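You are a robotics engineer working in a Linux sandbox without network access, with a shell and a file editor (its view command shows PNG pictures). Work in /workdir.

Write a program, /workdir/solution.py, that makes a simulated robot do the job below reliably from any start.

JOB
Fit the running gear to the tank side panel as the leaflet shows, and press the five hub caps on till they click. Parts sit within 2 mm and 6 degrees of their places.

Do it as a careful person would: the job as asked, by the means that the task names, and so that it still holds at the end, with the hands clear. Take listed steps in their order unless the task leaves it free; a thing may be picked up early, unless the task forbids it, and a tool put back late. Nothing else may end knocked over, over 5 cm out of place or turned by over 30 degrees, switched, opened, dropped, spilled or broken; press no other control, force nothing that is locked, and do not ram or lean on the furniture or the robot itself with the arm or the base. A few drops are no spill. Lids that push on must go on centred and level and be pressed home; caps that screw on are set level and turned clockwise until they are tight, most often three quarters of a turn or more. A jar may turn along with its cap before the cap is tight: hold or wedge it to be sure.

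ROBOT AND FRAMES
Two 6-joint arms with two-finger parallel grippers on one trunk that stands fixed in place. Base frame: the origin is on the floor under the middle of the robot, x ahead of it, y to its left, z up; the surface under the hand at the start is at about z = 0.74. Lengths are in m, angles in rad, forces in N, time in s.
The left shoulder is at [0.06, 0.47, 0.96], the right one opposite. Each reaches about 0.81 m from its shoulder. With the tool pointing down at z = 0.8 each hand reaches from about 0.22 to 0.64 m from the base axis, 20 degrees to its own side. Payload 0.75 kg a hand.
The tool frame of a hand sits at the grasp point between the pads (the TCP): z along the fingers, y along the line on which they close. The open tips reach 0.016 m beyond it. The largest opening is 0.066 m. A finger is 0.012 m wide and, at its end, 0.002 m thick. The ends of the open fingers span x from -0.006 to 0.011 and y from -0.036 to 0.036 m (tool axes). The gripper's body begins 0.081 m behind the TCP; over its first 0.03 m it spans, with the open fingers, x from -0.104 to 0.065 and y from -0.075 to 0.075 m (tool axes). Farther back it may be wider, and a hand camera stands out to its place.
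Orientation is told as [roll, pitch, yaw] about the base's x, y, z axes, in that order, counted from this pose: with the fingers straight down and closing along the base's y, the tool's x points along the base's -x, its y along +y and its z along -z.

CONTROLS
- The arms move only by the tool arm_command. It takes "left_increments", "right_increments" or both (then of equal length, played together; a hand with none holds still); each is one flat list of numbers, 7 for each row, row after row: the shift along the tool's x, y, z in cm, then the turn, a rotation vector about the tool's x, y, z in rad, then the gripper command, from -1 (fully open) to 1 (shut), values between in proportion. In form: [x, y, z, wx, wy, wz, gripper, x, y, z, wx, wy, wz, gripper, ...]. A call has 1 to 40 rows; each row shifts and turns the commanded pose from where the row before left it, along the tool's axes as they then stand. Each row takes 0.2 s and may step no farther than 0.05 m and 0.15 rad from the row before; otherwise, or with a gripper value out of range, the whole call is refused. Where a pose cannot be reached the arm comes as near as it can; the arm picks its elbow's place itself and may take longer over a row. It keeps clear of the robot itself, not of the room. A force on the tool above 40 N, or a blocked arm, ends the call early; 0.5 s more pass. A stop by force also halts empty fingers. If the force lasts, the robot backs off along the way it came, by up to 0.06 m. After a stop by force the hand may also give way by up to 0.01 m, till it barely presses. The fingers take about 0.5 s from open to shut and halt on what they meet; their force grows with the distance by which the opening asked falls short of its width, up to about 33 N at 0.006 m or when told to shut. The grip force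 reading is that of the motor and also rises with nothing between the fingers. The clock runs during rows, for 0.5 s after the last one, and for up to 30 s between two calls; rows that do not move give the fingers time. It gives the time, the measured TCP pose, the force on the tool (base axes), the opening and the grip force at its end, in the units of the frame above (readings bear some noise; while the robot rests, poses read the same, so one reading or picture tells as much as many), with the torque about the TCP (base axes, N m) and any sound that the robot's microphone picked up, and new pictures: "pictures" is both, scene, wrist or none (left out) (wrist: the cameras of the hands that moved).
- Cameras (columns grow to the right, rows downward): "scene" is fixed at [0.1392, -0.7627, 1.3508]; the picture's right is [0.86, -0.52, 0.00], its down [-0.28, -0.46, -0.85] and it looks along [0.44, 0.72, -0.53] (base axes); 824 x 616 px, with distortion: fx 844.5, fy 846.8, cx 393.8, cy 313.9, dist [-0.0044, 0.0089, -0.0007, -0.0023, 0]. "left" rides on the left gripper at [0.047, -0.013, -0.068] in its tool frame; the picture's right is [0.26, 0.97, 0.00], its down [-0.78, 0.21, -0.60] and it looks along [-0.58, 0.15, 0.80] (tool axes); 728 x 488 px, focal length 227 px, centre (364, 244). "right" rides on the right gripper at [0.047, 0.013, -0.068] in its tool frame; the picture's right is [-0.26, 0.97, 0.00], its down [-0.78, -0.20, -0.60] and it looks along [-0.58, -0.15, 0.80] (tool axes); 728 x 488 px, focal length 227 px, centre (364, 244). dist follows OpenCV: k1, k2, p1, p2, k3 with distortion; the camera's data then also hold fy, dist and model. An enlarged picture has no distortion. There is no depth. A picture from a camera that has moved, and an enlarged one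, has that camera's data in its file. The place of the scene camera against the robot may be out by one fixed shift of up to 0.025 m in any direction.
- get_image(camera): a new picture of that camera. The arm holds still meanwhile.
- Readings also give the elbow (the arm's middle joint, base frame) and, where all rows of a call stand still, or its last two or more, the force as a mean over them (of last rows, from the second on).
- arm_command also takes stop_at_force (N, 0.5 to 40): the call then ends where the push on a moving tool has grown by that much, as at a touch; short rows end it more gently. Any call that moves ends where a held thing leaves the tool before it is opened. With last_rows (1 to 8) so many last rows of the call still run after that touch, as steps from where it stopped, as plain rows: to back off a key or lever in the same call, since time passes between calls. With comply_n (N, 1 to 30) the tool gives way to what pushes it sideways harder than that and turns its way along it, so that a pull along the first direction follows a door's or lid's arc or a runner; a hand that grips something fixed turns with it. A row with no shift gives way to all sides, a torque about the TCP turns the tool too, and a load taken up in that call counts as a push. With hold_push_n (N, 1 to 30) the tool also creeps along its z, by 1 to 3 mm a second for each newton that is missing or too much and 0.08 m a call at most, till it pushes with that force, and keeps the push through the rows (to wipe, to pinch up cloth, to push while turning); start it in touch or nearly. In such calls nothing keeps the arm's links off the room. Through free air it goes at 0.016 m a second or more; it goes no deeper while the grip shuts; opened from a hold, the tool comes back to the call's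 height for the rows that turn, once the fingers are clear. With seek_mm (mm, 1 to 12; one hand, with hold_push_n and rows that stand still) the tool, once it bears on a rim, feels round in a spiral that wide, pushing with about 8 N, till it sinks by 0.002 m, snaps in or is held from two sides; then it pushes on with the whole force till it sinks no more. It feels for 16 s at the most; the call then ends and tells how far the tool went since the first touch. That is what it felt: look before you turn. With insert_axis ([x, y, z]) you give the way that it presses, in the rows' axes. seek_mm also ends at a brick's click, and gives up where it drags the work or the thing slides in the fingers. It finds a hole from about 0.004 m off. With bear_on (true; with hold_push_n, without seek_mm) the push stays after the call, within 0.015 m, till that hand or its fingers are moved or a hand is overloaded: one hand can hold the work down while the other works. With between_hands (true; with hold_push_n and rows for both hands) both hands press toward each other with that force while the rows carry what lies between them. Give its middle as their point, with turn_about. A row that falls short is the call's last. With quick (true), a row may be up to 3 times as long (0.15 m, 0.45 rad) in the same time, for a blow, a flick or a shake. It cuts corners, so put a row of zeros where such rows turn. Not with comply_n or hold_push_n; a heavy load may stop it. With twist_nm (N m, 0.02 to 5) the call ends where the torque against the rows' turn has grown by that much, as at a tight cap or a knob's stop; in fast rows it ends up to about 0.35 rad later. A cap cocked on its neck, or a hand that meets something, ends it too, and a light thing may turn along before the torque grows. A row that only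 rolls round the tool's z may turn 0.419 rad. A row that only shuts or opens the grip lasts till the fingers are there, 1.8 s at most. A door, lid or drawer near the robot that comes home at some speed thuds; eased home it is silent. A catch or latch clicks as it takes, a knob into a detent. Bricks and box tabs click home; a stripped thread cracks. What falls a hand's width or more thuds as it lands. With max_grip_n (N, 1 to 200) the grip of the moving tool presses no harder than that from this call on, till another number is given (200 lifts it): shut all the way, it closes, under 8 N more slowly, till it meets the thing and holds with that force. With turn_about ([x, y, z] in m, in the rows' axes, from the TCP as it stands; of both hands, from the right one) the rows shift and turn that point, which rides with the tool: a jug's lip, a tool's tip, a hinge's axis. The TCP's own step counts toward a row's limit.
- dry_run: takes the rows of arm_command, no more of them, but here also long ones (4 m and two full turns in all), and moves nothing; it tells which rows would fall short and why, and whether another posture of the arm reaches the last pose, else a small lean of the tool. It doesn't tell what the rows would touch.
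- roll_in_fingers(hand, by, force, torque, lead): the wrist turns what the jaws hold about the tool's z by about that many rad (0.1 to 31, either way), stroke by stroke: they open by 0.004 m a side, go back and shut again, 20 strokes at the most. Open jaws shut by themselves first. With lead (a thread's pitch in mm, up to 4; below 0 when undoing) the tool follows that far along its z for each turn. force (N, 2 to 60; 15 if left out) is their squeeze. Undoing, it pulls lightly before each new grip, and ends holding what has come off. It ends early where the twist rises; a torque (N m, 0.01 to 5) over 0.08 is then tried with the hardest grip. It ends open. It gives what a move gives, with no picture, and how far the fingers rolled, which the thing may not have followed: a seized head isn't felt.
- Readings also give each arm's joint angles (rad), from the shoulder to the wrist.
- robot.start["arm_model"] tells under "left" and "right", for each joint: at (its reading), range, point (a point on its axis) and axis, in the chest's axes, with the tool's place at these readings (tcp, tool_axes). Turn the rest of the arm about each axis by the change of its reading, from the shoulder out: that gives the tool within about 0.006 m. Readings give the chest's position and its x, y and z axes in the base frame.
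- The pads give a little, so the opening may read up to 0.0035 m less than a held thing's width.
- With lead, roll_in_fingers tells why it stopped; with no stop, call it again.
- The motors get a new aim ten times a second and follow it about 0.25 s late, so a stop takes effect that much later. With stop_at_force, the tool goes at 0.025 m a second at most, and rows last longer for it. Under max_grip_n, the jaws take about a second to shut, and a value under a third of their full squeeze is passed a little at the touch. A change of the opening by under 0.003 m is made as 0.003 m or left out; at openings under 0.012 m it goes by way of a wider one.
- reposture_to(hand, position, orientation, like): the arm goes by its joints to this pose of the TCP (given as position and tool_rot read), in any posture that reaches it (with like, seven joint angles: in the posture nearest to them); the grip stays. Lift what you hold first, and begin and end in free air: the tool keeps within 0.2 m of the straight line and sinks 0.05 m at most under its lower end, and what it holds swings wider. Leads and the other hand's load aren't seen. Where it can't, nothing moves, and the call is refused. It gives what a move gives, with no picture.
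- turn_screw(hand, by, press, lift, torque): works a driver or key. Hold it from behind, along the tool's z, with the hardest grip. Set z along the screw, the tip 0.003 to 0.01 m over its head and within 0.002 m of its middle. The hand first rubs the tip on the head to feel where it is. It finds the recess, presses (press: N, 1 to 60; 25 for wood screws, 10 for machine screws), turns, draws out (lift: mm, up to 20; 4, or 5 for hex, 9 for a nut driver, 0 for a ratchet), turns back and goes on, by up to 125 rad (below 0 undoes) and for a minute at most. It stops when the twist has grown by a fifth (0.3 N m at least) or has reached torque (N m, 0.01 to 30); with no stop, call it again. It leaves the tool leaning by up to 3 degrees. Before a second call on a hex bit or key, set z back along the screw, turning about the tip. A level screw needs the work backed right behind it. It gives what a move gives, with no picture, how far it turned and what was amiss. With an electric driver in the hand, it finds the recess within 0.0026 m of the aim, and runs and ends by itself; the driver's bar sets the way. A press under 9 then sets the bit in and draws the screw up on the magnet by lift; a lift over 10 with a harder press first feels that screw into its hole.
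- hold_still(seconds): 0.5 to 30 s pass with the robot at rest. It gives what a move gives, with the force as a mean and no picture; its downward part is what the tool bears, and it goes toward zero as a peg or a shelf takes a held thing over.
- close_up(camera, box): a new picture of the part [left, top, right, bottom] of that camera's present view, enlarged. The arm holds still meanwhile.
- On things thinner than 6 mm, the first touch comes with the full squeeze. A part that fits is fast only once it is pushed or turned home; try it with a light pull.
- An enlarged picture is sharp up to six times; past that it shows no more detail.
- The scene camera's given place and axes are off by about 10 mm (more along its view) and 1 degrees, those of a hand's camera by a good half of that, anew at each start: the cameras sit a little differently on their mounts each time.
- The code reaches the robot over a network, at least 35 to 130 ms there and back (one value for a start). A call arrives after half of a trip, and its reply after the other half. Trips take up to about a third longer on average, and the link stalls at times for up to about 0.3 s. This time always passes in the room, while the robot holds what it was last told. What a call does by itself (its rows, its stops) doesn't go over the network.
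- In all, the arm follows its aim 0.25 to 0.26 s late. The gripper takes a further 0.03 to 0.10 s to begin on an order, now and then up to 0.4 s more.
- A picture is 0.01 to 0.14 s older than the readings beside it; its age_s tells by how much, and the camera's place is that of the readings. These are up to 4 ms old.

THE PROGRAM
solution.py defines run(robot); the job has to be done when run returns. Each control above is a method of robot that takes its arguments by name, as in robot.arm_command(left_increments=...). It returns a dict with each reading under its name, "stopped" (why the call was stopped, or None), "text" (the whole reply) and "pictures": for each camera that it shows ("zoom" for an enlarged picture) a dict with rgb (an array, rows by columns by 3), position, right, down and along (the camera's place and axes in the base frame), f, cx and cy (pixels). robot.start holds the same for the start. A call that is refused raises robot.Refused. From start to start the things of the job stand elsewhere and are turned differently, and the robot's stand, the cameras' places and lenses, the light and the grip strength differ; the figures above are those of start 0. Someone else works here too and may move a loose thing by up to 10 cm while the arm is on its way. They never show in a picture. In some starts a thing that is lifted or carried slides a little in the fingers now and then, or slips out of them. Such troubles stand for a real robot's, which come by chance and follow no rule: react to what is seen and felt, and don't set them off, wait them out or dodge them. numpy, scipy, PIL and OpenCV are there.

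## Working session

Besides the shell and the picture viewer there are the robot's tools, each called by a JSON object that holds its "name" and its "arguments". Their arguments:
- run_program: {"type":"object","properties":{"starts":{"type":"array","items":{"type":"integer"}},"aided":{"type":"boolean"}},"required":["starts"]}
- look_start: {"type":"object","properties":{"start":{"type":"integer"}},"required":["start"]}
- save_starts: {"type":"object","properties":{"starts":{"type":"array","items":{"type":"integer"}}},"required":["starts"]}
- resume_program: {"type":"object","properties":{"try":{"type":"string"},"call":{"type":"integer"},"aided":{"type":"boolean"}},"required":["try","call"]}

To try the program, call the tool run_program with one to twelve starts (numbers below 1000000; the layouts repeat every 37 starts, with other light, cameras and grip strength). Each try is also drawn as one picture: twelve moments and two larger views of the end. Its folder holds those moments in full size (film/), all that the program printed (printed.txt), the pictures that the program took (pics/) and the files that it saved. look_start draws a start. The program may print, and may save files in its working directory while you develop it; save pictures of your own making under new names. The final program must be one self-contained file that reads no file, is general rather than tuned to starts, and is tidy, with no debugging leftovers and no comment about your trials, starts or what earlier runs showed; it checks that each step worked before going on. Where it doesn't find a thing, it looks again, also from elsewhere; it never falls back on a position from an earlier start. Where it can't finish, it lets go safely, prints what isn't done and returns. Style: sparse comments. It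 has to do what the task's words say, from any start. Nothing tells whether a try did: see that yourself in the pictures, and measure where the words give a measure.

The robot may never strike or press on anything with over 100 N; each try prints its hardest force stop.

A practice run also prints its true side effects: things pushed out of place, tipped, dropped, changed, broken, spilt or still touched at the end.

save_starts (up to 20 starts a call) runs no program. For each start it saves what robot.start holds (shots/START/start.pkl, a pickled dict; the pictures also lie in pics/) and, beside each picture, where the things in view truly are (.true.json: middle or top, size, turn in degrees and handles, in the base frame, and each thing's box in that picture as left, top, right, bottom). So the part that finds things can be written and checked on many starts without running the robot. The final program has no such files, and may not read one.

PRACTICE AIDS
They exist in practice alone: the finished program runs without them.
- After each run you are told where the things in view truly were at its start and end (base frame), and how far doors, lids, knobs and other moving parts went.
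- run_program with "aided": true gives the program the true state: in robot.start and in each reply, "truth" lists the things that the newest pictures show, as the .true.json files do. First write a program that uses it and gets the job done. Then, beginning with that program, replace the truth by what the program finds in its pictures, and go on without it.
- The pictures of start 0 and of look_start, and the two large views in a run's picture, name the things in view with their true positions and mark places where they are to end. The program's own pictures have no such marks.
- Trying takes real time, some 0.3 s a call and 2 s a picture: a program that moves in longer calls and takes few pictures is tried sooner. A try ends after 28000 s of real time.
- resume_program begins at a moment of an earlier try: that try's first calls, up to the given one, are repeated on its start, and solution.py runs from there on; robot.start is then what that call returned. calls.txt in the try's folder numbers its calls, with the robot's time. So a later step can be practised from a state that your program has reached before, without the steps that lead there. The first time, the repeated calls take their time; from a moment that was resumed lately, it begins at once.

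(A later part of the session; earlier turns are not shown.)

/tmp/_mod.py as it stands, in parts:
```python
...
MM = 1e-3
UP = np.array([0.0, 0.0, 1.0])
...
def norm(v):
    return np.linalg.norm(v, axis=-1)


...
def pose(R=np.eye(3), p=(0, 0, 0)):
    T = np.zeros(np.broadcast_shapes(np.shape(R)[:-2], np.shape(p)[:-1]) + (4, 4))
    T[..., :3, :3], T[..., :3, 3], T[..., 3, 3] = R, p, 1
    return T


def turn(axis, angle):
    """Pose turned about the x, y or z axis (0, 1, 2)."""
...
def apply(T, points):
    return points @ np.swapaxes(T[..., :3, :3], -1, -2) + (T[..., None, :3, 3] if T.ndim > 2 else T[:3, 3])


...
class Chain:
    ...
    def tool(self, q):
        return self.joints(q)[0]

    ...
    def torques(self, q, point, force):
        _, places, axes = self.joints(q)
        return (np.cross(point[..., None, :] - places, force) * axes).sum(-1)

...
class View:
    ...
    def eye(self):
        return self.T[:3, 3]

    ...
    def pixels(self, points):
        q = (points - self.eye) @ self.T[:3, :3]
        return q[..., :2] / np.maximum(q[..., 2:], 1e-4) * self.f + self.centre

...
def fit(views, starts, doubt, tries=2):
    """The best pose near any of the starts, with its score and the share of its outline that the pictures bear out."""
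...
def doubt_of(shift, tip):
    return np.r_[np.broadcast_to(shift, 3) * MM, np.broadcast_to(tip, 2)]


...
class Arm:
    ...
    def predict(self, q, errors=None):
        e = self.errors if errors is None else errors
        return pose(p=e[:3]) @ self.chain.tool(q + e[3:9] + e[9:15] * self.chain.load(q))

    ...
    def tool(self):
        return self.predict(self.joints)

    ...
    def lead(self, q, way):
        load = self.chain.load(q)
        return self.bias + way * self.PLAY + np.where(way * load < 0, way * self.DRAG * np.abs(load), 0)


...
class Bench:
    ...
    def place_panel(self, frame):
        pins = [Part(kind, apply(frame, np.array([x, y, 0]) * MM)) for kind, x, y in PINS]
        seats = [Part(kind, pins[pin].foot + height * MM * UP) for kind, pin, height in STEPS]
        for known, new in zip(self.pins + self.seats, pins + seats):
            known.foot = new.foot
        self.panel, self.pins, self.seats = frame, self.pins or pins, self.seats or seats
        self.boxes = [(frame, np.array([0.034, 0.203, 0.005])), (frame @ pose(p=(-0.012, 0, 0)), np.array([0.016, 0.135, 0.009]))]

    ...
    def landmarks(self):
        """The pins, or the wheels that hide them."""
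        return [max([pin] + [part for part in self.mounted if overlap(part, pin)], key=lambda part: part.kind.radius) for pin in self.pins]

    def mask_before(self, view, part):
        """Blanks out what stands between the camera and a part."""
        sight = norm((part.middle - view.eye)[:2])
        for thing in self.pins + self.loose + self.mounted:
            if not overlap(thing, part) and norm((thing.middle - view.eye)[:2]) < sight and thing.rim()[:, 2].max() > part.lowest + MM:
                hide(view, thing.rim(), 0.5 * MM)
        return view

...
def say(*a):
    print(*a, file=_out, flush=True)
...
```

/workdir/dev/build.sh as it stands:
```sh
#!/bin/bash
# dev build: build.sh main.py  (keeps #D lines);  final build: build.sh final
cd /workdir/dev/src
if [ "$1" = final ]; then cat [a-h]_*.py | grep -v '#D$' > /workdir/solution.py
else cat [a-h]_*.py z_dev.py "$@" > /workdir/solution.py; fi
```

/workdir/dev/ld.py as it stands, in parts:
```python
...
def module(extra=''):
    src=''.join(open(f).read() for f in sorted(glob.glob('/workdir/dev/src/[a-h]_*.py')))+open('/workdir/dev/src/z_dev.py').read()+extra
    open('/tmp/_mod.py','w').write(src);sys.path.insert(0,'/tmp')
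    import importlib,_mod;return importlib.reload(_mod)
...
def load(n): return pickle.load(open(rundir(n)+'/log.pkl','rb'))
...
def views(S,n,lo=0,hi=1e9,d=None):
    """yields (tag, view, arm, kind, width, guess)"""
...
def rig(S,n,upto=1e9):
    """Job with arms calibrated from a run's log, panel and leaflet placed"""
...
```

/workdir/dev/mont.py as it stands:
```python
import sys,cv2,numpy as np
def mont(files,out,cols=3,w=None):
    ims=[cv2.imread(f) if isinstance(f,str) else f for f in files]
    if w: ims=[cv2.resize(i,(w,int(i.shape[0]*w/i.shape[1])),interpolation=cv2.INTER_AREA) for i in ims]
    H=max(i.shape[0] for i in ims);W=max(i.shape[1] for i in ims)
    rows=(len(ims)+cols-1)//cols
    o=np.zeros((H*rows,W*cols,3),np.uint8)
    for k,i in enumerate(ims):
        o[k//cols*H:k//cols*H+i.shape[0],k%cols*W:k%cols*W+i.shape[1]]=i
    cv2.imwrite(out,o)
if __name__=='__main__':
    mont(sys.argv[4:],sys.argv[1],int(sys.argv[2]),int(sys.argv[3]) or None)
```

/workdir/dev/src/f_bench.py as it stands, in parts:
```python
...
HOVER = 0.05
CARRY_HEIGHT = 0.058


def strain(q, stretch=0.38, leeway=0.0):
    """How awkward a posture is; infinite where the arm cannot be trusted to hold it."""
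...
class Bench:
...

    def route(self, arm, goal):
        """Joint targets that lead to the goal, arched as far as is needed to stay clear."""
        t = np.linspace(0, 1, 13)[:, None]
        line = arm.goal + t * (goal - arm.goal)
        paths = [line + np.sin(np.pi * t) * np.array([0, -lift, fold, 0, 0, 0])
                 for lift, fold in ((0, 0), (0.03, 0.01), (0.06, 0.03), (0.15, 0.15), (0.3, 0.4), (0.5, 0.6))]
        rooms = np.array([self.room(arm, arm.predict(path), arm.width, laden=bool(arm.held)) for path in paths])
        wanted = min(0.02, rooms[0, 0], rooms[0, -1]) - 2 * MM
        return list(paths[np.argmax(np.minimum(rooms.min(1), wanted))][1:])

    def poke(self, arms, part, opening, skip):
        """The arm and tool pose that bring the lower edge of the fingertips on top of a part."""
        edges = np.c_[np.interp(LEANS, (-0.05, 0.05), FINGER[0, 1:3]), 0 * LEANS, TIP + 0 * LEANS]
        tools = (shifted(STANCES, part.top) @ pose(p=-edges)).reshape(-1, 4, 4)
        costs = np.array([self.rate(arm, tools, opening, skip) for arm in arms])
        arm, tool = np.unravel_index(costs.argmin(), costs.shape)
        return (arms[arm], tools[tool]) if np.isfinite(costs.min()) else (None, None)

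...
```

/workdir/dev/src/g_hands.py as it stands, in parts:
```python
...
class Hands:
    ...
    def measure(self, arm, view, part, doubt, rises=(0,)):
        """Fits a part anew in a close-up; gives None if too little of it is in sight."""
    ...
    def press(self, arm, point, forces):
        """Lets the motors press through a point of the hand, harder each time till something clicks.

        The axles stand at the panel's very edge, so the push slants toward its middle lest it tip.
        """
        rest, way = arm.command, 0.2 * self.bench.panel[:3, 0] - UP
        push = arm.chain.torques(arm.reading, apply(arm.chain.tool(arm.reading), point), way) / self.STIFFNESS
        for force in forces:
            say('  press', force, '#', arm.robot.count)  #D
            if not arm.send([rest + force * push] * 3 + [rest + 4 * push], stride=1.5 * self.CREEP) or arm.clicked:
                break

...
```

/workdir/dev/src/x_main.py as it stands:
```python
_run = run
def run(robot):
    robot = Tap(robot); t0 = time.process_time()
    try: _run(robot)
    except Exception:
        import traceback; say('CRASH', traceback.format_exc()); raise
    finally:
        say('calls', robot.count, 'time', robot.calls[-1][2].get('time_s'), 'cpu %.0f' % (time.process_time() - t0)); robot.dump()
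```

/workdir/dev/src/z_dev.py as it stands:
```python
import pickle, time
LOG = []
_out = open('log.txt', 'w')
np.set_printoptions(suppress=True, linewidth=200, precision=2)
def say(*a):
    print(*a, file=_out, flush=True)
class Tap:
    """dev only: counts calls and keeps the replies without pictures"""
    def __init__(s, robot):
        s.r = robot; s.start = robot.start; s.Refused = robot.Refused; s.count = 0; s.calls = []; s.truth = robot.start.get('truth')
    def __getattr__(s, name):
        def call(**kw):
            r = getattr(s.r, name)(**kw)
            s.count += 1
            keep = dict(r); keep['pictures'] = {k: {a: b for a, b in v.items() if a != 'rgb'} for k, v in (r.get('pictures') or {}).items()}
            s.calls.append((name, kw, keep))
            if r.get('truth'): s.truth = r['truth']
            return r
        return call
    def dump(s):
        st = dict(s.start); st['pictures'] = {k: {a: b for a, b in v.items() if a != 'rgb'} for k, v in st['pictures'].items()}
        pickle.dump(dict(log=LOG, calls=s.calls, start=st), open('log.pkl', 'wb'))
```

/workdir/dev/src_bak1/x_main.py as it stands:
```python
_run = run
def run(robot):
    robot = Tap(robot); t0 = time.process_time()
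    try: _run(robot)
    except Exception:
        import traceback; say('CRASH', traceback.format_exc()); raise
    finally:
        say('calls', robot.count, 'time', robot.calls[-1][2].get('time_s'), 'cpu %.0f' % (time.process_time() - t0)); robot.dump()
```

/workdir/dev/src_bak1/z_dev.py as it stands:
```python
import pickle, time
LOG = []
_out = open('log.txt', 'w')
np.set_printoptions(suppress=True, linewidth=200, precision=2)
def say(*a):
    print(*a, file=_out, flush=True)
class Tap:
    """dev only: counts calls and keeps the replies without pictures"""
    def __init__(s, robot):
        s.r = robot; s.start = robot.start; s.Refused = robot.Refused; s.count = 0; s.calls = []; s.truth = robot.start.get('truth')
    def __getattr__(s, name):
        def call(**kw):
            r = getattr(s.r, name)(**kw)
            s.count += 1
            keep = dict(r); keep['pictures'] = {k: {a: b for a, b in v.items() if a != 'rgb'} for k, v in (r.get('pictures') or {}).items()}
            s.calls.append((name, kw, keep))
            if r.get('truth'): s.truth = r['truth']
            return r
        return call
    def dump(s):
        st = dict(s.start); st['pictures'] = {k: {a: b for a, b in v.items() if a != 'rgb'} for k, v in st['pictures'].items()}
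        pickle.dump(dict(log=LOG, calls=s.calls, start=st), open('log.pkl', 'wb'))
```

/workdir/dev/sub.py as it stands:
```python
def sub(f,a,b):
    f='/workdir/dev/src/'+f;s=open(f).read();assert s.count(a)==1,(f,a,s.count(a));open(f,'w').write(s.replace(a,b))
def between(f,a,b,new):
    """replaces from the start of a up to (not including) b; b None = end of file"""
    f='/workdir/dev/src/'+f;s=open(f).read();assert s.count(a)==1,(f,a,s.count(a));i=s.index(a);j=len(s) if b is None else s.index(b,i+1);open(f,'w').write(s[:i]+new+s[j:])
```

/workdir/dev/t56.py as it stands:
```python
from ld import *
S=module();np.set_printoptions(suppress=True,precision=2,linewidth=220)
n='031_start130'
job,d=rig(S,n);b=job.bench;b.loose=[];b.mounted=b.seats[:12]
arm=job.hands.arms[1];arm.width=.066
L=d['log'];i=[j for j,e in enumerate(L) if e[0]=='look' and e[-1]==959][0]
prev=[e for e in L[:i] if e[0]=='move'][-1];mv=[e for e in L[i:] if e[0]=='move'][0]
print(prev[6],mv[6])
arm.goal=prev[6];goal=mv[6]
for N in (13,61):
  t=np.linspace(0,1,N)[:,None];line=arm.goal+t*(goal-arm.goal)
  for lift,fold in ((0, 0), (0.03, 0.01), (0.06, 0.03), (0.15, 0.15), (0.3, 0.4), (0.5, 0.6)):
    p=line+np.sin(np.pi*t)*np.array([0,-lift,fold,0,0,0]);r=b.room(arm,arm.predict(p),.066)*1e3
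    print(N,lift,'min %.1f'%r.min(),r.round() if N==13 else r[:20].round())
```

```bash
cd /workdir/dev; cat > t57.py <<'E'
from ld import *
import time
S=module();np.set_printoptions(suppress=True,precision=2,linewidth=220)
n='031_start130'
job,d=rig(S,n);b=job.bench;b.loose=[];b.mounted=b.seats[:12]
b.place_panel(S.pose(S.turn(2,np.radians(-0.044))[:3,:3],np.array([75.94,0.02,0])*1e-3))
marks=b.landmarks()
Z=[v for v in views(S,n,720,729,d)[1] if v.kind=='zoom']
print([v.k for v in Z])
for v in Z:
    c=v.pixels(np.array([m.middle for m in marks]));m=marks[S.norm(c-v.size/2).argmin()]
    b.mask_before(v,m)
    for doubt,tries in ((S.doubt_of((3,3,.05),.001),2),(S.doubt_of((7,7,.05),.001),3),(S.doubt_of((7,7,1.5),.001),3),(S.doubt_of((7,7,1.5),.02),3)):
        t=time.time();f=S.fit([v],[m],doubt,tries);print(v.k,m.kind.name[:6],(f.part.foot-m.foot)*1e3,'%.3f %.2f %.1fs'%(f.score,f.share,time.time()-t))
E
python3 t57.py; sed -n 30,58p src/h_job.py
```

```text
[722, 723, 726, 727, 728]
722 drive  [-3.66 -7.38  0.  ] 0.114 0.47 0.4s
722 drive  [-3.66 -7.39  0.  ] 0.127 0.47 0.5s
722 drive  [-3.57 -7.37  3.16] 0.205 0.77 0.5s
722 drive  [-3.22 -7.42  3.21] 0.212 0.84 0.4s
723 rubber [-1.25 -2.34  0.  ] 0.007 0.26 0.4s
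723 rubber [-1.89 -7.37  0.  ] 0.046 0.39 0.5s
723 rubber [-1.88 -7.35  0.06] 0.046 0.39 0.5s
723 rubber [-1.84 -7.53 -0.07] 0.051 0.40 0.5s
726 steel- [-1.45 -6.98  0.  ] 0.067 0.40 0.4s
726 steel- [-1.45 -6.99  0.  ] 0.075 0.39 0.5s
726 steel- [-1.61 -7.13  0.58] 0.077 0.40 0.5s
726 steel- [-1.45 -7.    0.51] 0.077 0.39 0.5s
727 steel- [-0.35 -7.45  0.  ] 0.109 0.49 0.4s
727 steel- [-0.36 -7.46  0.  ] 0.119 0.50 0.5s
727 steel- [-0.42 -7.4   0.23] 0.119 0.49 0.5s
727 steel- [-0.38 -7.39  0.35] 0.123 0.48 0.5s
728 steel- [ 0.03 -4.76  0.  ] 0.073 0.35 0.4s
728 steel- [-0.34 -7.36  0.  ] 0.083 0.35 0.5s
728 steel- [-0.23 -7.93 -0.71] 0.086 0.36 0.5s
728 steel- [ 0.34 -7.83 -1.07] 0.094 0.38 0.5s
        views = [self.hands.look_at(np.r_[point, 0], distance)[1] for point in points]
        return [view for view in views if view and view.fixed]

    def find_pins(self, frame):
        """Measures the pins one by one; gives the panel's pose that suits them, if enough of them agree."""
        self.bench.place_panel(frame)
        marks, pairs = self.bench.landmarks(), []
        for group in (marks[:2], marks[2:5], marks[5:]):
            arm, view = self.hands.look_at(np.mean([mark.middle for mark in group], 0), 0.15)
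            for mark in group if view and view.fixed else []:
                found = self.hands.measure(arm, view, mark, doubt_of((3, 3, 0.05), 0.001))
                if found: say('  pin', found.part.foot * 1e3, '%.2f' % found.share)  #D
                if found and found.share > 0.45:
                    pairs.append((mark.foot[:2] @ (1, 1j), found.part.foot[:2] @ (1, 1j)))
        while len(pairs) >= 4:
            model, seen = np.array(pairs).T
            angle = np.angle(np.vdot(model - model.mean(), seen - seen.mean()))
            shift = seen.mean() - np.exp(1j * angle) * model.mean()
            errors = np.abs(np.exp(1j * angle) * model + shift - seen)
            say('  errors', errors * 1e3)  #D
            if errors.max() < (0.9 if self.bench.mounted else 0.7) * MM:
                return shifted(turn(2, angle), (shift.real, shift.imag, 0)) @ frame
            del pairs[errors.argmax()]
        return None

    def get_acquainted(self):
        """Finds the board, the leaflet, the panel and the loose parts."""
        for arm in self.hands.arms:
            self.find_bearings(arm)
```

```bash
cd /workdir/dev; python3 - <<'E'
from sub import *
sub('h_job.py','''                found = self.hands.measure(arm, view, mark, doubt_of((3, 3, 0.05), 0.001))
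''','''                doubt, least = ((6, 6, 0.5), 0.3) if mark in self.bench.mounted else ((3, 3, 0.05), 0.45)
                found = self.hands.measure(arm, view, mark, doubt_of(doubt, 0.001))
''')
sub('h_job.py','''                if found and found.share > 0.45:
                    pairs''','''                if found and found.share > least:
                    pairs''')
between('f_bench.py','    def route(self','    def poke(',
'''    def route(self, arm, goal):
        """Joint targets that lead to the goal: raised at either end, and arched, as far as is needed to stay clear."""
        def room(q):
            return np.minimum(self.room(arm, arm.predict(q), arm.width, laden=bool(arm.held)), 0.02)

        hops = np.array([arm.goal, goal])[:, None] - np.outer((0, 0.02, 0.04, 0.07), np.eye(6)[1])
        first, last = hops[(0, 1), room(hops).argmax(1) * (np.abs(goal - arm.goal).max() > 0.1)]
        t = np.linspace(0, 1, 25)[:, None]
        arches = np.array([(0, -lift, fold, 0, 0, 0) for lift, fold in ARCHES])[:, None]
        paths = first + t * (last - first) + np.sin(np.pi * t) * arches
        rooms = room(paths)
        say('  route', (first - arm.goal)[1], (last - goal)[1], rooms[0, (0, -1)] * 1e3, rooms.min(1) * 1e3) if rooms.min(1).max() < 0.012 else 0  #D
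        return [*paths[np.minimum(rooms.min(1), rooms[0, (0, -1)].min() - 2 * MM).argmax(), ::2], goal]

''')
sub('f_bench.py','CARRY_HEIGHT = 0.058\n','''CARRY_HEIGHT = 0.058
# how far the shoulder is raised and the elbow folded halfway through a move
ARCHES = (0, 0), (0.03, 0.01), (0.06, 0.03), (0.12, 0.04), (0.15, 0.15), (0.3, 0.25), (0.3, 0.4), (0.5, 0.6)
''')
sub('g_hands.py','''        rest, way = arm.command, 0.2 * self.bench.panel[:3, 0] - UP
        push = arm.chain.torques(arm.reading, apply(arm.chain.tool(arm.reading), point), way) / self.STIFFNESS
''','''        way = 0.2 * self.bench.panel[:3, 0] - UP
        push = arm.chain.torques(arm.reading, apply(arm.chain.tool(arm.reading), point), way) / self.STIFFNESS
        say('  unlead', (arm.goal + arm.lead(arm.goal, np.sign(push)) - arm.command) * 1e3, (arm.goal + arm.bias - arm.reading) * 1e3, push * 1e3)  #D
        arm.way = np.sign(push)
        rest = arm.goal + arm.lead(arm.goal, arm.way)
''')
E
cat t51.py; cat > t58.py <<'E'
# press outcome vs. the lead that was in the rest command
from ld import *
S=module();np.set_printoptions(suppress=True,precision=1,linewidth=220)
import re
tab={}
for r in sorted(glob.glob('/workdir/runs/03[01]_start*')):
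    n=os.path.basename(r);d=load(n);L=open(r+'/log.txt').read()
    for blk in re.findall(r'^mount hub cap.*?(?=^\S)',L+'\nX',re.M|re.S):
        m=re.findall(r'press (\d+) # (\d+)',blk)
        if not m: continue
        k=int(m[0][1]);last=None
        for e in d['log']:
            if e[0]=='move': last=e
            if e[0] in('look','zoom') and e[-1]>=k: break
        way,load_=last[4],last[7]
        key=tuple((way*load_<0)[1:3].astype(int));tab.setdefault(key,[]).append('snap' in blk)
for k,v in tab.items(): print('lift/elbow led upward',k,len(v),'clicked',sum(v))
E
python3 t58.py
```

```text
import glob,re,sys,pickle,numpy as np
np.set_printoptions(precision=1,suppress=True)
V=lambda s:np.array([float(x) for x in s.split()])
for run in sys.argv[1:]:
  rows=[]
  for r in sorted(glob.glob('/workdir/runs/%s_*'%run)):
    L=open(r+'/log.txt').read();d=pickle.load(open(r+'/log.pkl','rb'))
    F=[x[a+'_finger_force'] for n,k,x in d['calls'] for a in('left','right') if x.get(a+'_finger_force',0)>18]
    for blk in L.split('\nmount hub cap')[1:]:
        blk=blk.split('\npick')[0].split('push home')[0]
        if '  press' not in blk: continue
        q=V(re.findall(r'\[(.*?)\]',blk.split('\n')[0])[1]);ld=re.findall(r'  load \[(.*?)\] \[(.*?)\]',blk)[-1]
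        rows.append((np.median(F),abs(q[0]),q[1],q[2],V(ld[1])[0],V(ld[0])[0],V(ld[0])[2],blk.count('  press'),'snap' in blk,V(re.findall(r'  in \[(.*?)\]',blk)[-1])[2]))
  R=np.array(rows,float);ok=R[:,8]>0
  print(run,'n',len(R),'first',(ok&(R[:,7]==1)).sum(),'second',(ok&(R[:,7]==2)).sum(),'failed',(~ok).sum())
  for nm,m in (('first',ok&(R[:,7]==1)),('second',ok&(R[:,7]==2)),('fail',~ok)): print('  ',nm,'grip waist lift elbow pitch x z .. depth',np.round(R[m].mean(0),2).tolist())
  print('   fails',[np.round(x[[0,1,4,6]],1).tolist() for x in R[~ok]])
lift/elbow led upward (np.int64(0), np.int64(0)) 84 clicked 84
lift/elbow led upward (np.int64(1), np.int64(0)) 19 clicked 0
lift/elbow led upward (np.int64(0), np.int64(1)) 16 clicked 16
```

```bash
cd /workdir/dev; cat >> t56.py <<'E'
import time;t=time.time();P=np.array(b.route(arm,goal));print(time.time()-t);print(P[:,1:3].T);F=np.concatenate([np.linspace(a,c,5) for a,c in zip(np.r_[[arm.goal],P],P)]);print((b.room(arm,arm.predict(F),.066)*1e3).round())
E
python3 t56.py | tail -6; ./build.sh x_main.py; python3 -c "import ast;ast.parse(open('/workdir/solution.py').read())"
```

```text
61 0.5 min 5.4 [ 9.  7.  5.  7. 11. 12. 13. 17. 23. 30. 37. 44. 47. 49. 50. 51. 53. 54. 55. 57.]
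0.01289057731628418
[[1.25 1.17 1.1  1.04 1.   0.97 0.96 0.97 1.   1.05 1.11 1.19 1.27 1.29]
 [0.75 0.81 0.87 0.92 0.96 0.98 0.99 0.97 0.95 0.9  0.85 0.79 0.72 0.72]]
[ 9. 13. 16. 19. 22. 22. 20. 19. 18. 18. 18. 19. 21. 24. 27. 27. 28. 30. 32. 35. 35. 37. 40. 43. 46. 46. 48. 51. 54. 81. 81. 84. 86. 89. 92. 92. 89. 86. 84. 81. 81. 52. 49. 47. 44. 44. 41. 38. 35. 33. 33. 30. 28. 26.
 25. 25. 24. 23. 22. 21. 21. 20. 21. 21. 23. 23. 20. 16. 13. 10.]
```

{"name": "run_program", "arguments": {"starts": [130,139,140,141,142,143,144,145,146,147,148,149]}}

```text
start 130: the program ran to its end; ended at 1060 s after 825 calls; force stops 0; side effects: none; picture: runs/032_start130/film.png
truly, at the start (base frame, m): rubber-tyred road wheel middle [0.675, -0.171, 0.759], turned 100.0 degrees; steel-rimmed road wheel middle [0.505, 0.436, 0.759], turned 170.0 degrees; steel-rimmed road wheel middle [0.543, -0.354, 0.758], turned 5.0 degrees; steel-rimmed road wheel middle [0.372, 0.215, 0.756], turned -80.0 degrees; rubber-tyred road wheel middle [0.526, 0.078, 0.759], turned 157.0 degrees; final drive cover middle [0.534, 0.214, 0.753], turned -72.0 degrees; drive wheel middle [0.375, -0.096, 0.755], turned 20.0 degrees; small idler wheel middle [0.579, -0.217, 0.758], turned -96.0 degrees; hub cap middle [0.666, -0.075, 0.754], turned -37.0 degrees; hub cap middle [0.432, -0.02, 0.754], turned 122.0 degrees; hub cap middle [0.529, -0.159, 0.754], turned -161.0 degrees; hub cap middle [0.563, 0.144, 0.754], turned 175.0 degrees; hub cap middle [0.371, 0.096, 0.746], turned -95.0 degrees; wheels project board middle [0.535, 0.05, 0.746], turned -90.0 degrees; tank side panel middle [0.607, 0.05, 0.766], turned -90.0 degrees
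truly, at the end (base frame, m): rubber-tyred road wheel middle [0.591, -0.063, 0.768], turned 89.0 degrees; steel-rimmed road wheel middle [0.591, 0.111, 0.768], turned -84.0 degrees; steel-rimmed road wheel middle [0.591, -0.007, 0.768], turned 150.0 degrees; steel-rimmed road wheel middle [0.591, 0.057, 0.768], turned 30.0 degrees; rubber-tyred road wheel middle [0.591, 0.166, 0.768], turned 117.0 degrees; drive wheel middle [0.615, 0.218, 0.772], turned 29.0 degrees; small idler wheel middle [0.617, -0.119, 0.769], turned -92.0 degrees; hub cap middle [0.591, 0.058, 0.786], turned -53.0 degrees; hub cap middle [0.591, -0.006, 0.786], turned 73.0 degrees; hub cap middle [0.591, -0.062, 0.786], turned 158.0 degrees; hub cap middle [0.591, 0.166, 0.786], turned -165.0 degrees; hub cap middle [0.591, 0.112, 0.786], turned -130.0 degrees
All parts are fitted and the caps are pressed home.

start 139: the program ran to its end; ended at 792 s after 652 calls; force stops 0; side effects: none; picture: runs/032_start139/film.png
truly, at the start (base frame, m): rubber-tyred road wheel middle [0.365, -0.365, 0.759], turned -125.0 degrees; steel-rimmed road wheel middle [0.368, 0.187, 0.759], turned 67.0 degrees; steel-rimmed road wheel middle [0.481, -0.458, 0.757], turned -128.0 degrees; steel-rimmed road wheel middle [0.405, 0.308, 0.759], turned -180.0 degrees; rubber-tyred road wheel middle [0.382, 0.076, 0.759], turned 78.0 degrees; final drive cover middle [0.41, -0.028, 0.753], turned -45.0 degrees; drive wheel middle [0.277, -0.038, 0.756], turned -87.0 degrees; small idler wheel middle [0.438, -0.305, 0.758], turned -38.0 degrees; hub cap middle [0.338, 0.251, 0.754], turned -143.0 degrees; hub cap middle [0.595, -0.083, 0.746], turned -174.0 degrees; hub cap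 middle [0.31, 0.012, 0.754], turned -37.0 degrees; hub cap middle [0.355, -0.277, 0.754], turned -5.0 degrees; hub cap middle [0.416, -0.217, 0.754], turned 34.0 degrees; wheels project board middle [0.435, -0.05, 0.746], turned -90.0 degrees; tank side panel middle [0.508, -0.05, 0.766], turned -90.0 degrees; wheels leaflet middle [0.731, -0.033, 0.873], turned -87.0 degrees
truly, at the end (base frame, m): rubber-tyred road wheel middle [0.492, -0.162, 0.768], turned -96.0 degrees; steel-rimmed road wheel middle [0.492, -0.042, 0.768], turned -151.0 degrees; steel-rimmed road wheel middle [0.492, -0.106, 0.768], turned 9.0 degrees; steel-rimmed road wheel middle [0.491, 0.012, 0.768], turned -55.0 degrees; rubber-tyred road wheel middle [0.491, 0.066, 0.768], turned 52.0 degrees; drive wheel middle [0.516, 0.118, 0.772], turned 28.0 degrees; small idler wheel middle [0.517, -0.218, 0.769], turned -30.0 degrees; hub cap middle [0.491, 0.066, 0.786], turned -154.0 degrees; hub cap middle [0.491, -0.042, 0.786], turned -140.0 degrees; hub cap middle [0.491, 0.012, 0.786], turned -23.0 degrees; hub cap middle [0.492, -0.162, 0.786], turned 0.0 degrees; hub cap middle [0.492, -0.106, 0.786], turned 33.0 degrees
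All parts are fitted and the caps are pressed home.

start 140: the program ran to its end; ended at 786 s after 615 calls; force stops 0; side effects: none; picture: runs/032_start140/film.png
truly, at the start (base frame, m): rubber-tyred road wheel middle [0.515, -0.312, 0.759], turned -65.0 degrees; steel-rimmed road wheel middle [0.438, 0.227, 0.759], turned 63.0 degrees; steel-rimmed road wheel middle [0.563, -0.231, 0.759], turned 94.0 degrees; steel-rimmed road wheel middle [0.589, 0.318, 0.758], turned -44.0 degrees; rubber-tyred road wheel middle [0.407, 0.372, 0.759], turned 32.0 degrees; final drive cover middle [0.505, 0.409, 0.753], turned -5.0 degrees; drive wheel middle [0.317, -0.131, 0.758], turned 167.0 degrees; small idler wheel middle [0.372, -0.299, 0.758], turned 15.0 degrees; hub cap middle [0.496, 0.308, 0.754], turned -56.0 degrees; hub cap middle [0.448, -0.001, 0.754], turned -140.0 degrees; hub cap middle [0.313, -0.187, 0.754], turned -116.0 degrees; hub cap middle [0.38, 0.173, 0.754], turned 148.0 degrees; hub cap middle [0.417, 0.127, 0.754], turned 29.0 degrees; wheels project board middle [0.435, 0.05, 0.746], turned -90.0 degrees; tank side panel middle [0.507, 0.05, 0.766], turned -90.0 degrees; wheels leaflet middle [0.748, 0.021, 0.873], turned -81.0 degrees
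truly, at the end (base frame, m): rubber-tyred road wheel middle [0.492, -0.062, 0.768], turned -15.0 degrees; steel-rimmed road wheel middle [0.491, 0.058, 0.768], turned 23.0 degrees; steel-rimmed road wheel middle [0.491, -0.006, 0.768], turned 123.0 degrees; steel-rimmed road wheel middle [0.491, 0.112, 0.768], turned -98.0 degrees; rubber-tyred road wheel middle [0.491, 0.166, 0.768], turned -28.0 degrees; final drive cover middle [0.515, 0.218, 0.757], turned -33.0 degrees; drive wheel middle [0.515, 0.218, 0.772], turned -152.0 degrees; small idler wheel middle [0.517, -0.118, 0.769], turned 22.0 degrees; hub cap middle [0.491, 0.166, 0.786], turned -66.0 degrees; hub cap middle [0.491, -0.006, 0.786], turned -121.0 degrees; hub cap middle [0.492, -0.062, 0.786], turned -123.0 degrees; hub cap middle [0.491, 0.112, 0.786], turned 156.0 degrees; hub cap middle [0.491, 0.058, 0.786], turned 28.0 degrees; duster middle [0.531, -0.612, 0.756], its own corners [[0.473, -0.676, 0.741], [0.433, -0.604, 0.743], [0.618, -0.593, 0.741], [0.597, -0.681, 0.741]], 27% lying open
All parts are fitted and the caps are pressed home.

start 141: the program ran to its end; ended at 948 s after 732 calls; force stops 0; side effects: none; picture: runs/032_start141/film.png
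truly, at the start (base frame, m): rubber-tyred road wheel middle [0.511, -0.24, 0.759], turned -86.0 degrees; steel-rimmed road wheel middle [0.441, 0.246, 0.759], turned 59.0 degrees; steel-rimmed road wheel middle [0.421, -0.315, 0.759], turned 119.0 degrees; steel-rimmed road wheel middle [0.41, 0.075, 0.759], turned -150.0 degrees; rubber-tyred road wheel middle [0.387, -0.105, 0.759], turned 155.0 degrees; final drive cover middle [0.528, 0.357, 0.753], turned 9.0 degrees; drive wheel middle [0.306, -0.099, 0.758], turned 140.0 degrees; small idler wheel middle [0.528, -0.392, 0.758], turned -119.0 degrees; hub cap middle [0.417, 0.183, 0.754], turned 141.0 degrees; hub cap middle [0.437, 0.336, 0.754], turned -9.0 degrees; hub cap middle [0.324, 0.226, 0.754], turned -44.0 degrees; hub cap middle [0.582, 0.033, 0.754], turned 25.0 degrees; hub cap middle [0.259, 0.029, 0.746], turned -40.0 degrees; wheels project board middle [0.435, 0.0, 0.746], turned -90.0 degrees; tank side panel middle [0.507, 0.0, 0.766], turned -90.0 degrees
truly, at the end (base frame, m): rubber-tyred road wheel middle [0.491, -0.112, 0.768], turned -46.0 degrees; steel-rimmed road wheel middle [0.491, 0.063, 0.768], turned 16.0 degrees; steel-rimmed road wheel middle [0.491, -0.056, 0.768], turned -130.0 degrees; steel-rimmed road wheel middle [0.491, 0.008, 0.768], turned -141.0 degrees; rubber-tyred road wheel middle [0.491, 0.116, 0.768], turned 130.0 degrees; final drive cover middle [0.515, 0.168, 0.757], turned -15.0 degrees; drive wheel middle [0.515, 0.169, 0.772], turned 138.0 degrees; small idler wheel middle [0.516, -0.167, 0.769], turned -98.0 degrees; hub cap middle [0.491, 0.008, 0.786], turned 134.0 degrees; hub cap middle [0.491, 0.116, 0.786], turned -25.0 degrees; hub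 cap middle [0.491, 0.062, 0.786], turned -48.0 degrees; hub cap middle [0.491, -0.056, 0.786], turned 48.0 degrees; hub cap middle [0.491, -0.112, 0.786], turned 150.0 degrees
All parts are fitted and the caps are pressed home.

start 142: the program ran to its end; ended at 797 s after 646 calls; force stops 0; side effects: none; picture: runs/032_start142/film.png
truly, at the start (base frame, m): rubber-tyred road wheel middle [0.596, -0.237, 0.751], turned -175.0 degrees; steel-rimmed road wheel middle [0.492, 0.555, 0.759], turned 160.0 degrees; steel-rimmed road wheel middle [0.416, -0.129, 0.759], turned -159.0 degrees; steel-rimmed road wheel middle [0.632, 0.456, 0.759], turned -96.0 degrees; rubber-tyred road wheel middle [0.319, 0.386, 0.756], turned 164.0 degrees; final drive cover middle [0.417, 0.532, 0.753], turned -116.0 degrees; drive wheel middle [0.372, 0.037, 0.758], turned 180.0 degrees; small idler wheel middle [0.605, -0.159, 0.758], turned 102.0 degrees; hub cap middle [0.516, 0.413, 0.754], turned 87.0 degrees; hub cap middle [0.48, 0.064, 0.754], turned -49.0 degrees; hub cap middle [0.388, 0.363, 0.754], turned -38.0 degrees; hub cap middle [0.325, -0.076, 0.746], turned 112.0 degrees; hub cap middle [0.617, 0.064, 0.754], turned 57.0 degrees; wheels project board middle [0.485, 0.2, 0.746], turned -90.0 degrees; tank side panel middle [0.557, 0.2, 0.766], turned -90.0 degrees
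truly, at the end (base frame, m): rubber-tyred road wheel middle [0.541, 0.088, 0.768], turned -169.0 degrees; steel-rimmed road wheel middle [0.542, 0.262, 0.768], turned 73.0 degrees; steel-rimmed road wheel middle [0.541, 0.144, 0.768], turned -173.0 degrees; steel-rimmed road wheel middle [0.541, 0.208, 0.768], turned -168.0 degrees; rubber-tyred road wheel middle [0.541, 0.317, 0.768], turned 102.0 degrees; drive wheel middle [0.566, 0.369, 0.772], turned -141.0 degrees; small idler wheel middle [0.565, 0.033, 0.769], turned 77.0 degrees; hub cap middle [0.542, 0.316, 0.786], turned 81.0 degrees; hub cap middle [0.541, 0.208, 0.786], turned -59.0 degrees; hub cap middle [0.541, 0.262, 0.786], turned -36.0 degrees; hub cap middle [0.541, 0.088, 0.786], turned 72.0 degrees; hub cap middle [0.541, 0.144, 0.786], turned 31.0 degrees; wheels project board middle [0.485, 0.2, 0.746], turned -90.0 degrees; duster middle [0.581, -0.462, 0.756], its own corners [[0.523, -0.526, 0.741], [0.483, -0.454, 0.743], [0.667, -0.444, 0.741], [0.647, -0.531, 0.741]], 27% lying open; tank side panel middle [0.558, 0.2, 0.766], turned -90.0 degrees
All parts are fitted and the caps are pressed home.

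start 143: the program ran to its end; ended at 932 s after 699 calls; force stops 0; side effects: none; picture: runs/032_start143/film.png
truly, at the start (base frame, m): rubber-tyred road wheel middle [0.624, -0.196, 0.759], turned -73.0 degrees; steel-rimmed road wheel middle [0.648, 0.389, 0.756], turned -153.0 degrees; steel-rimmed road wheel middle [0.593, -0.355, 0.751], turned -20.0 degrees; steel-rimmed road wheel middle [0.425, 0.386, 0.759], turned 126.0 degrees; rubber-tyred road wheel middle [0.319, 0.236, 0.756], turned 110.0 degrees; final drive cover middle [0.559, 0.428, 0.753], turned -45.0 degrees; drive wheel middle [0.4, 0.235, 0.758], turned 164.0 degrees; small idler wheel middle [0.453, -0.236, 0.758], turned 101.0 degrees; hub cap middle [0.349, 0.302, 0.754], turned 9.0 degrees; hub cap middle [0.424, 0.286, 0.754], turned -93.0 degrees; hub cap middle [0.661, 0.324, 0.746], turned 18.0 degrees; hub cap middle [0.326, 0.06, 0.746], turned 26.0 degrees; hub cap middle [0.504, 0.146, 0.754], turned -39.0 degrees; wheels project board middle [0.485, 0.1, 0.746], turned -90.0 degrees; tank side panel middle [0.557, 0.1, 0.766], turned -90.0 degrees
truly, at the end (base frame, m): rubber-tyred road wheel middle [0.542, -0.012, 0.768], turned -33.0 degrees; steel-rimmed road wheel middle [0.541, 0.162, 0.768], turned 106.0 degrees; steel-rimmed road wheel middle [0.542, 0.044, 0.768], turned -49.0 degrees; steel-rimmed road wheel middle [0.542, 0.108, 0.768], turned 154.0 degrees; rubber-tyred road wheel middle [0.541, 0.216, 0.768], turned 1.0 degrees; drive wheel middle [0.565, 0.268, 0.772], turned 180.0 degrees; small idler wheel middle [0.566, -0.068, 0.769], turned 60.0 degrees; hub cap middle [0.541, 0.162, 0.786], turned 4.0 degrees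; hub cap middle [0.541, 0.108, 0.786], turned -103.0 degrees; hub cap middle [0.541, 0.216, 0.786], turned -13.0 degrees; hub cap middle [0.541, -0.012, 0.786], turned 62.0 degrees; hub cap middle [0.541, 0.044, 0.786], turned -81.0 degrees
All parts are fitted and the caps are pressed home.

start 144: the program ran to its end; ended at 887 s after 673 calls; force stops 0; side effects: none; picture: runs/032_start144/film.png
truly, at the start (base frame, m): rubber-tyred road wheel middle [0.568, -0.268, 0.759], turned 106.0 degrees; steel-rimmed road wheel middle [0.374, 0.344, 0.759], turned 65.0 degrees; steel-rimmed road wheel middle [0.4, -0.301, 0.759], turned 38.0 degrees; steel-rimmed road wheel middle [0.277, 0.135, 0.757], turned -33.0 degrees; rubber-tyred road wheel middle [0.428, 0.002, 0.759], turned -149.0 degrees; final drive cover middle [0.441, 0.185, 0.753], turned 10.0 degrees; drive wheel middle [0.578, -0.196, 0.758], turned 105.0 degrees; small idler wheel middle [0.488, -0.386, 0.758], turned -79.0 degrees; hub cap middle [0.263, 0.221, 0.746], turned 35.0 degrees; hub cap middle [0.359, -0.216, 0.754], turned -101.0 degrees; hub cap middle [0.405, 0.064, 0.754], turned -72.0 degrees; hub cap middle [0.42, -0.209, 0.754], turned 79.0 degrees; hub cap middle [0.344, -0.121, 0.754], turned 87.0 degrees; wheels project board middle [0.435, 0.0, 0.746], turned -90.0 degrees; tank side panel middle [0.507, 0.0, 0.766], turned -90.0 degrees; duster middle [0.531, -0.662, 0.756], its own corners [[0.473, -0.726, 0.741], [0.433, -0.654, 0.743], [0.617, -0.644, 0.741], [0.597, -0.731, 0.741]], 27% lying open
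truly, at the end (base frame, m): rubber-tyred road wheel middle [0.491, -0.112, 0.768], turned 156.0 degrees; steel-rimmed road wheel middle [0.492, 0.062, 0.768], turned 10.0 degrees; steel-rimmed road wheel middle [0.492, -0.056, 0.768], turned 151.0 degrees; steel-rimmed road wheel middle [0.492, 0.008, 0.768], turned 57.0 degrees; rubber-tyred road wheel middle [0.492, 0.116, 0.768], turned -172.0 degrees; final drive cover middle [0.515, 0.168, 0.757], turned 17.0 degrees; drive wheel middle [0.515, 0.168, 0.772], turned 159.0 degrees; small idler wheel middle [0.516, -0.168, 0.769], turned -58.0 degrees; hub cap middle [0.491, 0.116, 0.786], turned -177.0 degrees; hub cap middle [0.491, -0.112, 0.786], turned -106.0 degrees; hub cap middle [0.491, 0.062, 0.786], turned -67.0 degrees; hub cap middle [0.491, -0.056, 0.786], turned 90.0 degrees; hub cap middle [0.491, 0.008, 0.786], turned 103.0 degrees
All parts are fitted and the caps are pressed home.

start 145: the program ran to its end; ended at 1088 s after 710 calls; force stops 0; side effects: none; picture: runs/032_start145/film.png
truly, at the start (base frame, m): rubber-tyred road wheel middle [0.389, -0.343, 0.759], turned -46.0 degrees; steel-rimmed road wheel middle [0.406, 0.191, 0.759], turned 9.0 degrees; steel-rimmed road wheel middle [0.589, -0.333, 0.758], turned 155.0 degrees; steel-rimmed road wheel middle [0.496, 0.339, 0.759], turned 130.0 degrees; rubber-tyred road wheel middle [0.43, 0.049, 0.759], turned -163.0 degrees; final drive cover middle [0.367, 0.293, 0.753], turned 35.0 degrees; drive wheel middle [0.28, -0.014, 0.757], turned -80.0 degrees; small idler wheel middle [0.439, -0.443, 0.758], turned 79.0 degrees; hub cap middle [0.565, 0.162, 0.754], turned 155.0 degrees; hub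 cap middle [0.595, -0.038, 0.746], turned -99.0 degrees; hub cap middle [0.343, -0.194, 0.754], turned -112.0 degrees; hub cap middle [0.414, -0.202, 0.754], turned 114.0 degrees; hub cap middle [0.461, -0.107, 0.754], turned 21.0 degrees; wheels project board middle [0.435, -0.05, 0.746], turned -90.0 degrees; tank side panel middle [0.508, -0.05, 0.766], turned -90.0 degrees
truly, at the end (base frame, m): rubber-tyred road wheel middle [0.491, -0.162, 0.768], turned 4.0 degrees; steel-rimmed road wheel middle [0.491, -0.042, 0.768], turned 39.0 degrees; steel-rimmed road wheel middle [0.491, -0.106, 0.768], turned -156.0 degrees; steel-rimmed road wheel middle [0.491, 0.012, 0.768], turned 139.0 degrees; rubber-tyred road wheel middle [0.491, 0.066, 0.768], turned 171.0 degrees; final drive cover middle [0.515, 0.118, 0.757], turned 25.0 degrees; drive wheel middle [0.515, 0.118, 0.772], turned 16.0 degrees; small idler wheel middle [0.516, -0.218, 0.769], turned 105.0 degrees; hub cap middle [0.491, 0.066, 0.786], turned 137.0 degrees; hub cap middle [0.491, 0.012, 0.786], turned -99.0 degrees; hub cap middle [0.491, -0.106, 0.786], turned -111.0 degrees; hub cap middle [0.491, -0.162, 0.786], turned 107.0 degrees; hub cap middle [0.491, -0.042, 0.786], turned 64.0 degrees
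All parts are fitted and the caps are pressed home.

start 146: the program ran to its end; ended at 853 s after 701 calls; force stops 0; side effects: none; picture: runs/032_start146/film.png
truly, at the start (base frame, m): rubber-tyred road wheel middle [0.402, -0.345, 0.759], turned 24.0 degrees; steel-rimmed road wheel middle [0.465, 0.312, 0.759], turned 139.0 degrees; steel-rimmed road wheel middle [0.564, -0.204, 0.759], turned -90.0 degrees; steel-rimmed road wheel middle [0.393, 0.444, 0.759], turned -108.0 degrees; rubber-tyred road wheel middle [0.277, 0.135, 0.757], turned 72.0 degrees; final drive cover middle [0.516, 0.448, 0.753], turned 20.0 degrees; drive wheel middle [0.421, 0.074, 0.758], turned -137.0 degrees; small idler wheel middle [0.389, -0.224, 0.758], turned 102.0 degrees; hub cap middle [0.247, 0.263, 0.748], turned 91.0 degrees; hub cap middle [0.584, 0.29, 0.754], turned -8.0 degrees; hub cap middle [0.293, -0.105, 0.754], turned -84.0 degrees; hub cap middle [0.323, 0.042, 0.754], turned -54.0 degrees; hub cap middle [0.373, -0.127, 0.754], turned -106.0 degrees; wheels project board middle [0.435, 0.05, 0.746], turned -90.0 degrees; tank side panel middle [0.507, 0.05, 0.766], turned -90.0 degrees; wheels leaflet middle [0.746, 0.15, 0.873], turned -89.0 degrees
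truly, at the end (base frame, m): rubber-tyred road wheel middle [0.492, -0.062, 0.768], turned 147.0 degrees; steel-rimmed road wheel middle [0.491, 0.058, 0.768], turned 85.0 degrees; steel-rimmed road wheel middle [0.491, -0.006, 0.768], turned -40.0 degrees; steel-rimmed road wheel middle [0.491, 0.112, 0.768], turned 174.0 degrees; rubber-tyred road wheel middle [0.491, 0.166, 0.768], turned 34.0 degrees; final drive cover middle [0.515, 0.218, 0.757], turned -9.0 degrees; drive wheel middle [0.515, 0.218, 0.772], turned -115.0 degrees; small idler wheel middle [0.516, -0.118, 0.769], turned 108.0 degrees; hub cap middle [0.491, 0.112, 0.786], turned -86.0 degrees; hub cap middle [0.491, 0.166, 0.786], turned 7.0 degrees; hub cap middle [0.491, -0.006, 0.786], turned -63.0 degrees; hub cap middle [0.491, 0.058, 0.786], turned -37.0 degrees; hub cap middle [0.492, -0.062, 0.786], turned -108.0 degrees; duster middle [0.531, -0.612, 0.756], its own corners [[0.473, -0.676, 0.741], [0.433, -0.604, 0.743], [0.617, -0.594, 0.741], [0.597, -0.681, 0.741]], 27% lying open
All parts are fitted and the caps are pressed home.

start 147: the program ran to its end; ended at 880 s after 637 calls; force stops 0; side effects: none; picture: runs/032_start147/film.png
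truly, at the start (base frame, m): rubber-tyred road wheel middle [0.603, -0.336, 0.759], turned 32.0 degrees; steel-rimmed road wheel middle [0.475, 0.009, 0.759], turned -18.0 degrees; steel-rimmed road wheel middle [0.487, -0.308, 0.759], turned -72.0 degrees; steel-rimmed road wheel middle [0.612, 0.33, 0.759], turned -78.0 degrees; rubber-tyred road wheel middle [0.355, -0.123, 0.759], turned 12.0 degrees; final drive cover middle [0.468, 0.23, 0.753], turned -19.0 degrees; drive wheel middle [0.488, -0.15, 0.758], turned -84.0 degrees; small idler wheel middle [0.603, -0.458, 0.75], turned -136.0 degrees; hub cap middle [0.376, 0.006, 0.754], turned -111.0 degrees; hub cap middle [0.484, 0.316, 0.754], turned 158.0 degrees; hub cap middle [0.437, -0.202, 0.754], turned 104.0 degrees; hub cap middle [0.323, 0.151, 0.746], turned -110.0 degrees; hub cap middle [0.519, -0.216, 0.754], turned -38.0 degrees; wheels project board middle [0.485, 0.0, 0.746], turned -90.0 degrees; tank side panel middle [0.557, 0.0, 0.766], turned -90.0 degrees
truly, at the end (base frame, m): rubber-tyred road wheel middle [0.541, -0.112, 0.768], turned 90.0 degrees; steel-rimmed road wheel middle [0.541, 0.008, 0.768], turned -6.0 degrees; steel-rimmed road wheel middle [0.541, -0.056, 0.768], turned -77.0 degrees; steel-rimmed road wheel middle [0.541, 0.062, 0.768], turned -128.0 degrees; rubber-tyred road wheel middle [0.541, 0.116, 0.768], turned -13.0 degrees; final drive cover middle [0.565, 0.168, 0.757], turned -20.0 degrees; drive wheel middle [0.564, 0.168, 0.772], turned -45.0 degrees; small idler wheel middle [0.566, -0.168, 0.769], turned -106.0 degrees; hub cap middle [0.541, 0.008, 0.786], turned -62.0 degrees; hub cap middle [0.541, 0.116, 0.786], turned 141.0 degrees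; hub cap middle [0.541, -0.056, 0.786], turned 55.0 degrees; hub cap middle [0.541, 0.062, 0.786], turned 18.0 degrees; hub cap middle [0.541, -0.112, 0.786], turned -31.0 degrees
All parts are fitted and the caps are pressed home.

start 148: the program ran to its end; ended at 1071 s after 769 calls; force stops 0; side effects: none; picture: runs/032_start148/film.png
truly, at the start (base frame, m): rubber-tyred road wheel middle [0.64, -0.271, 0.758], turned -164.0 degrees; steel-rimmed road wheel middle [0.633, 0.275, 0.759], turned 97.0 degrees; steel-rimmed road wheel middle [0.583, -0.38, 0.759], turned -66.0 degrees; steel-rimmed road wheel middle [0.434, 0.28, 0.759], turned -100.0 degrees; rubber-tyred road wheel middle [0.488, 0.141, 0.759], turned -103.0 degrees; final drive cover middle [0.516, 0.238, 0.753], turned -38.0 degrees; drive wheel middle [0.321, -0.187, 0.755], turned -77.0 degrees; small idler wheel middle [0.479, -0.34, 0.758], turned 18.0 degrees; hub cap middle [0.319, -0.12, 0.748], turned 99.0 degrees; hub cap middle [0.369, 0.221, 0.754], turned -167.0 degrees; hub cap middle [0.65, -0.076, 0.748], turned 99.0 degrees; hub cap middle [0.462, 0.032, 0.754], turned 133.0 degrees; hub cap middle [0.48, -0.095, 0.754], turned -19.0 degrees; wheels project board middle [0.485, 0.0, 0.746], turned -90.0 degrees; tank side panel middle [0.557, 0.0, 0.766], turned -90.0 degrees
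truly, at the end (base frame, m): rubber-tyred road wheel middle [0.542, -0.112, 0.768], turned -110.0 degrees; steel-rimmed road wheel middle [0.541, 0.008, 0.768], turned 58.0 degrees; steel-rimmed road wheel middle [0.542, -0.056, 0.768], turned -11.0 degrees; steel-rimmed road wheel middle [0.542, 0.062, 0.768], turned 31.0 degrees; rubber-tyred road wheel middle [0.542, 0.116, 0.768], turned -140.0 degrees; final drive cover middle [0.566, 0.168, 0.757], turned -38.0 degrees; drive wheel middle [0.565, 0.168, 0.772], turned -58.0 degrees; small idler wheel middle [0.566, -0.168, 0.769], turned 28.0 degrees; hub cap middle [0.541, -0.112, 0.786], turned -16.0 degrees; hub cap middle [0.541, 0.116, 0.786], turned -166.0 degrees; hub cap middle [0.541, 0.008, 0.786], turned -152.0 degrees; hub cap middle [0.541, 0.062, 0.786], turned 146.0 degrees; hub cap middle [0.541, -0.056, 0.786], turned -20.0 degrees
All parts are fitted and the caps are pressed home.

start 149: the program ran to its end; ended at 880 s after 679 calls; force stops 0; side effects: none; picture: runs/032_start149/film.png
truly, at the start (base frame, m): rubber-tyred road wheel middle [0.508, -0.349, 0.759], turned 111.0 degrees; steel-rimmed road wheel middle [0.407, 0.06, 0.759], turned 47.0 degrees; steel-rimmed road wheel middle [0.645, -0.284, 0.757], turned 42.0 degrees; steel-rimmed road wheel middle [0.51, 0.295, 0.759], turned 110.0 degrees; rubber-tyred road wheel middle [0.428, 0.149, 0.759], turned 127.0 degrees; final drive cover middle [0.437, 0.368, 0.753], turned 62.0 degrees; drive wheel middle [0.485, -0.04, 0.758], turned -80.0 degrees; small idler wheel middle [0.426, -0.365, 0.758], turned -61.0 degrees; hub cap middle [0.605, 0.312, 0.754], turned 177.0 degrees; hub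 cap middle [0.376, -0.246, 0.754], turned -47.0 degrees; hub cap middle [0.308, 0.094, 0.746], turned -98.0 degrees; hub cap middle [0.436, 0.226, 0.754], turned -175.0 degrees; hub cap middle [0.438, -0.063, 0.754], turned -56.0 degrees; wheels project board middle [0.485, 0.0, 0.746], turned -90.0 degrees; tank side panel middle [0.557, 0.0, 0.766], turned -90.0 degrees
truly, at the end (base frame, m): rubber-tyred road wheel middle [0.541, -0.113, 0.768], turned 166.0 degrees; steel-rimmed road wheel middle [0.541, 0.007, 0.768], turned 61.0 degrees; steel-rimmed road wheel middle [0.541, -0.057, 0.768], turned 124.0 degrees; steel-rimmed road wheel middle [0.541, 0.061, 0.768], turned 114.0 degrees; rubber-tyred road wheel middle [0.541, 0.115, 0.768], turned 90.0 degrees; final drive cover middle [0.565, 0.167, 0.757], turned 51.0 degrees; drive wheel middle [0.565, 0.167, 0.772], turned -60.0 degrees; small idler wheel middle [0.566, -0.168, 0.769], turned -42.0 degrees; hub cap middle [0.541, 0.116, 0.786], turned 160.0 degrees; hub cap middle [0.541, -0.112, 0.786], turned -38.0 degrees; hub cap middle [0.541, 0.008, 0.786], turned -154.0 degrees; hub cap middle [0.541, 0.062, 0.786], turned -124.0 degrees; hub cap middle [0.541, -0.056, 0.786], turned -59.0 degrees
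All parts are fitted and the caps are pressed home.
```

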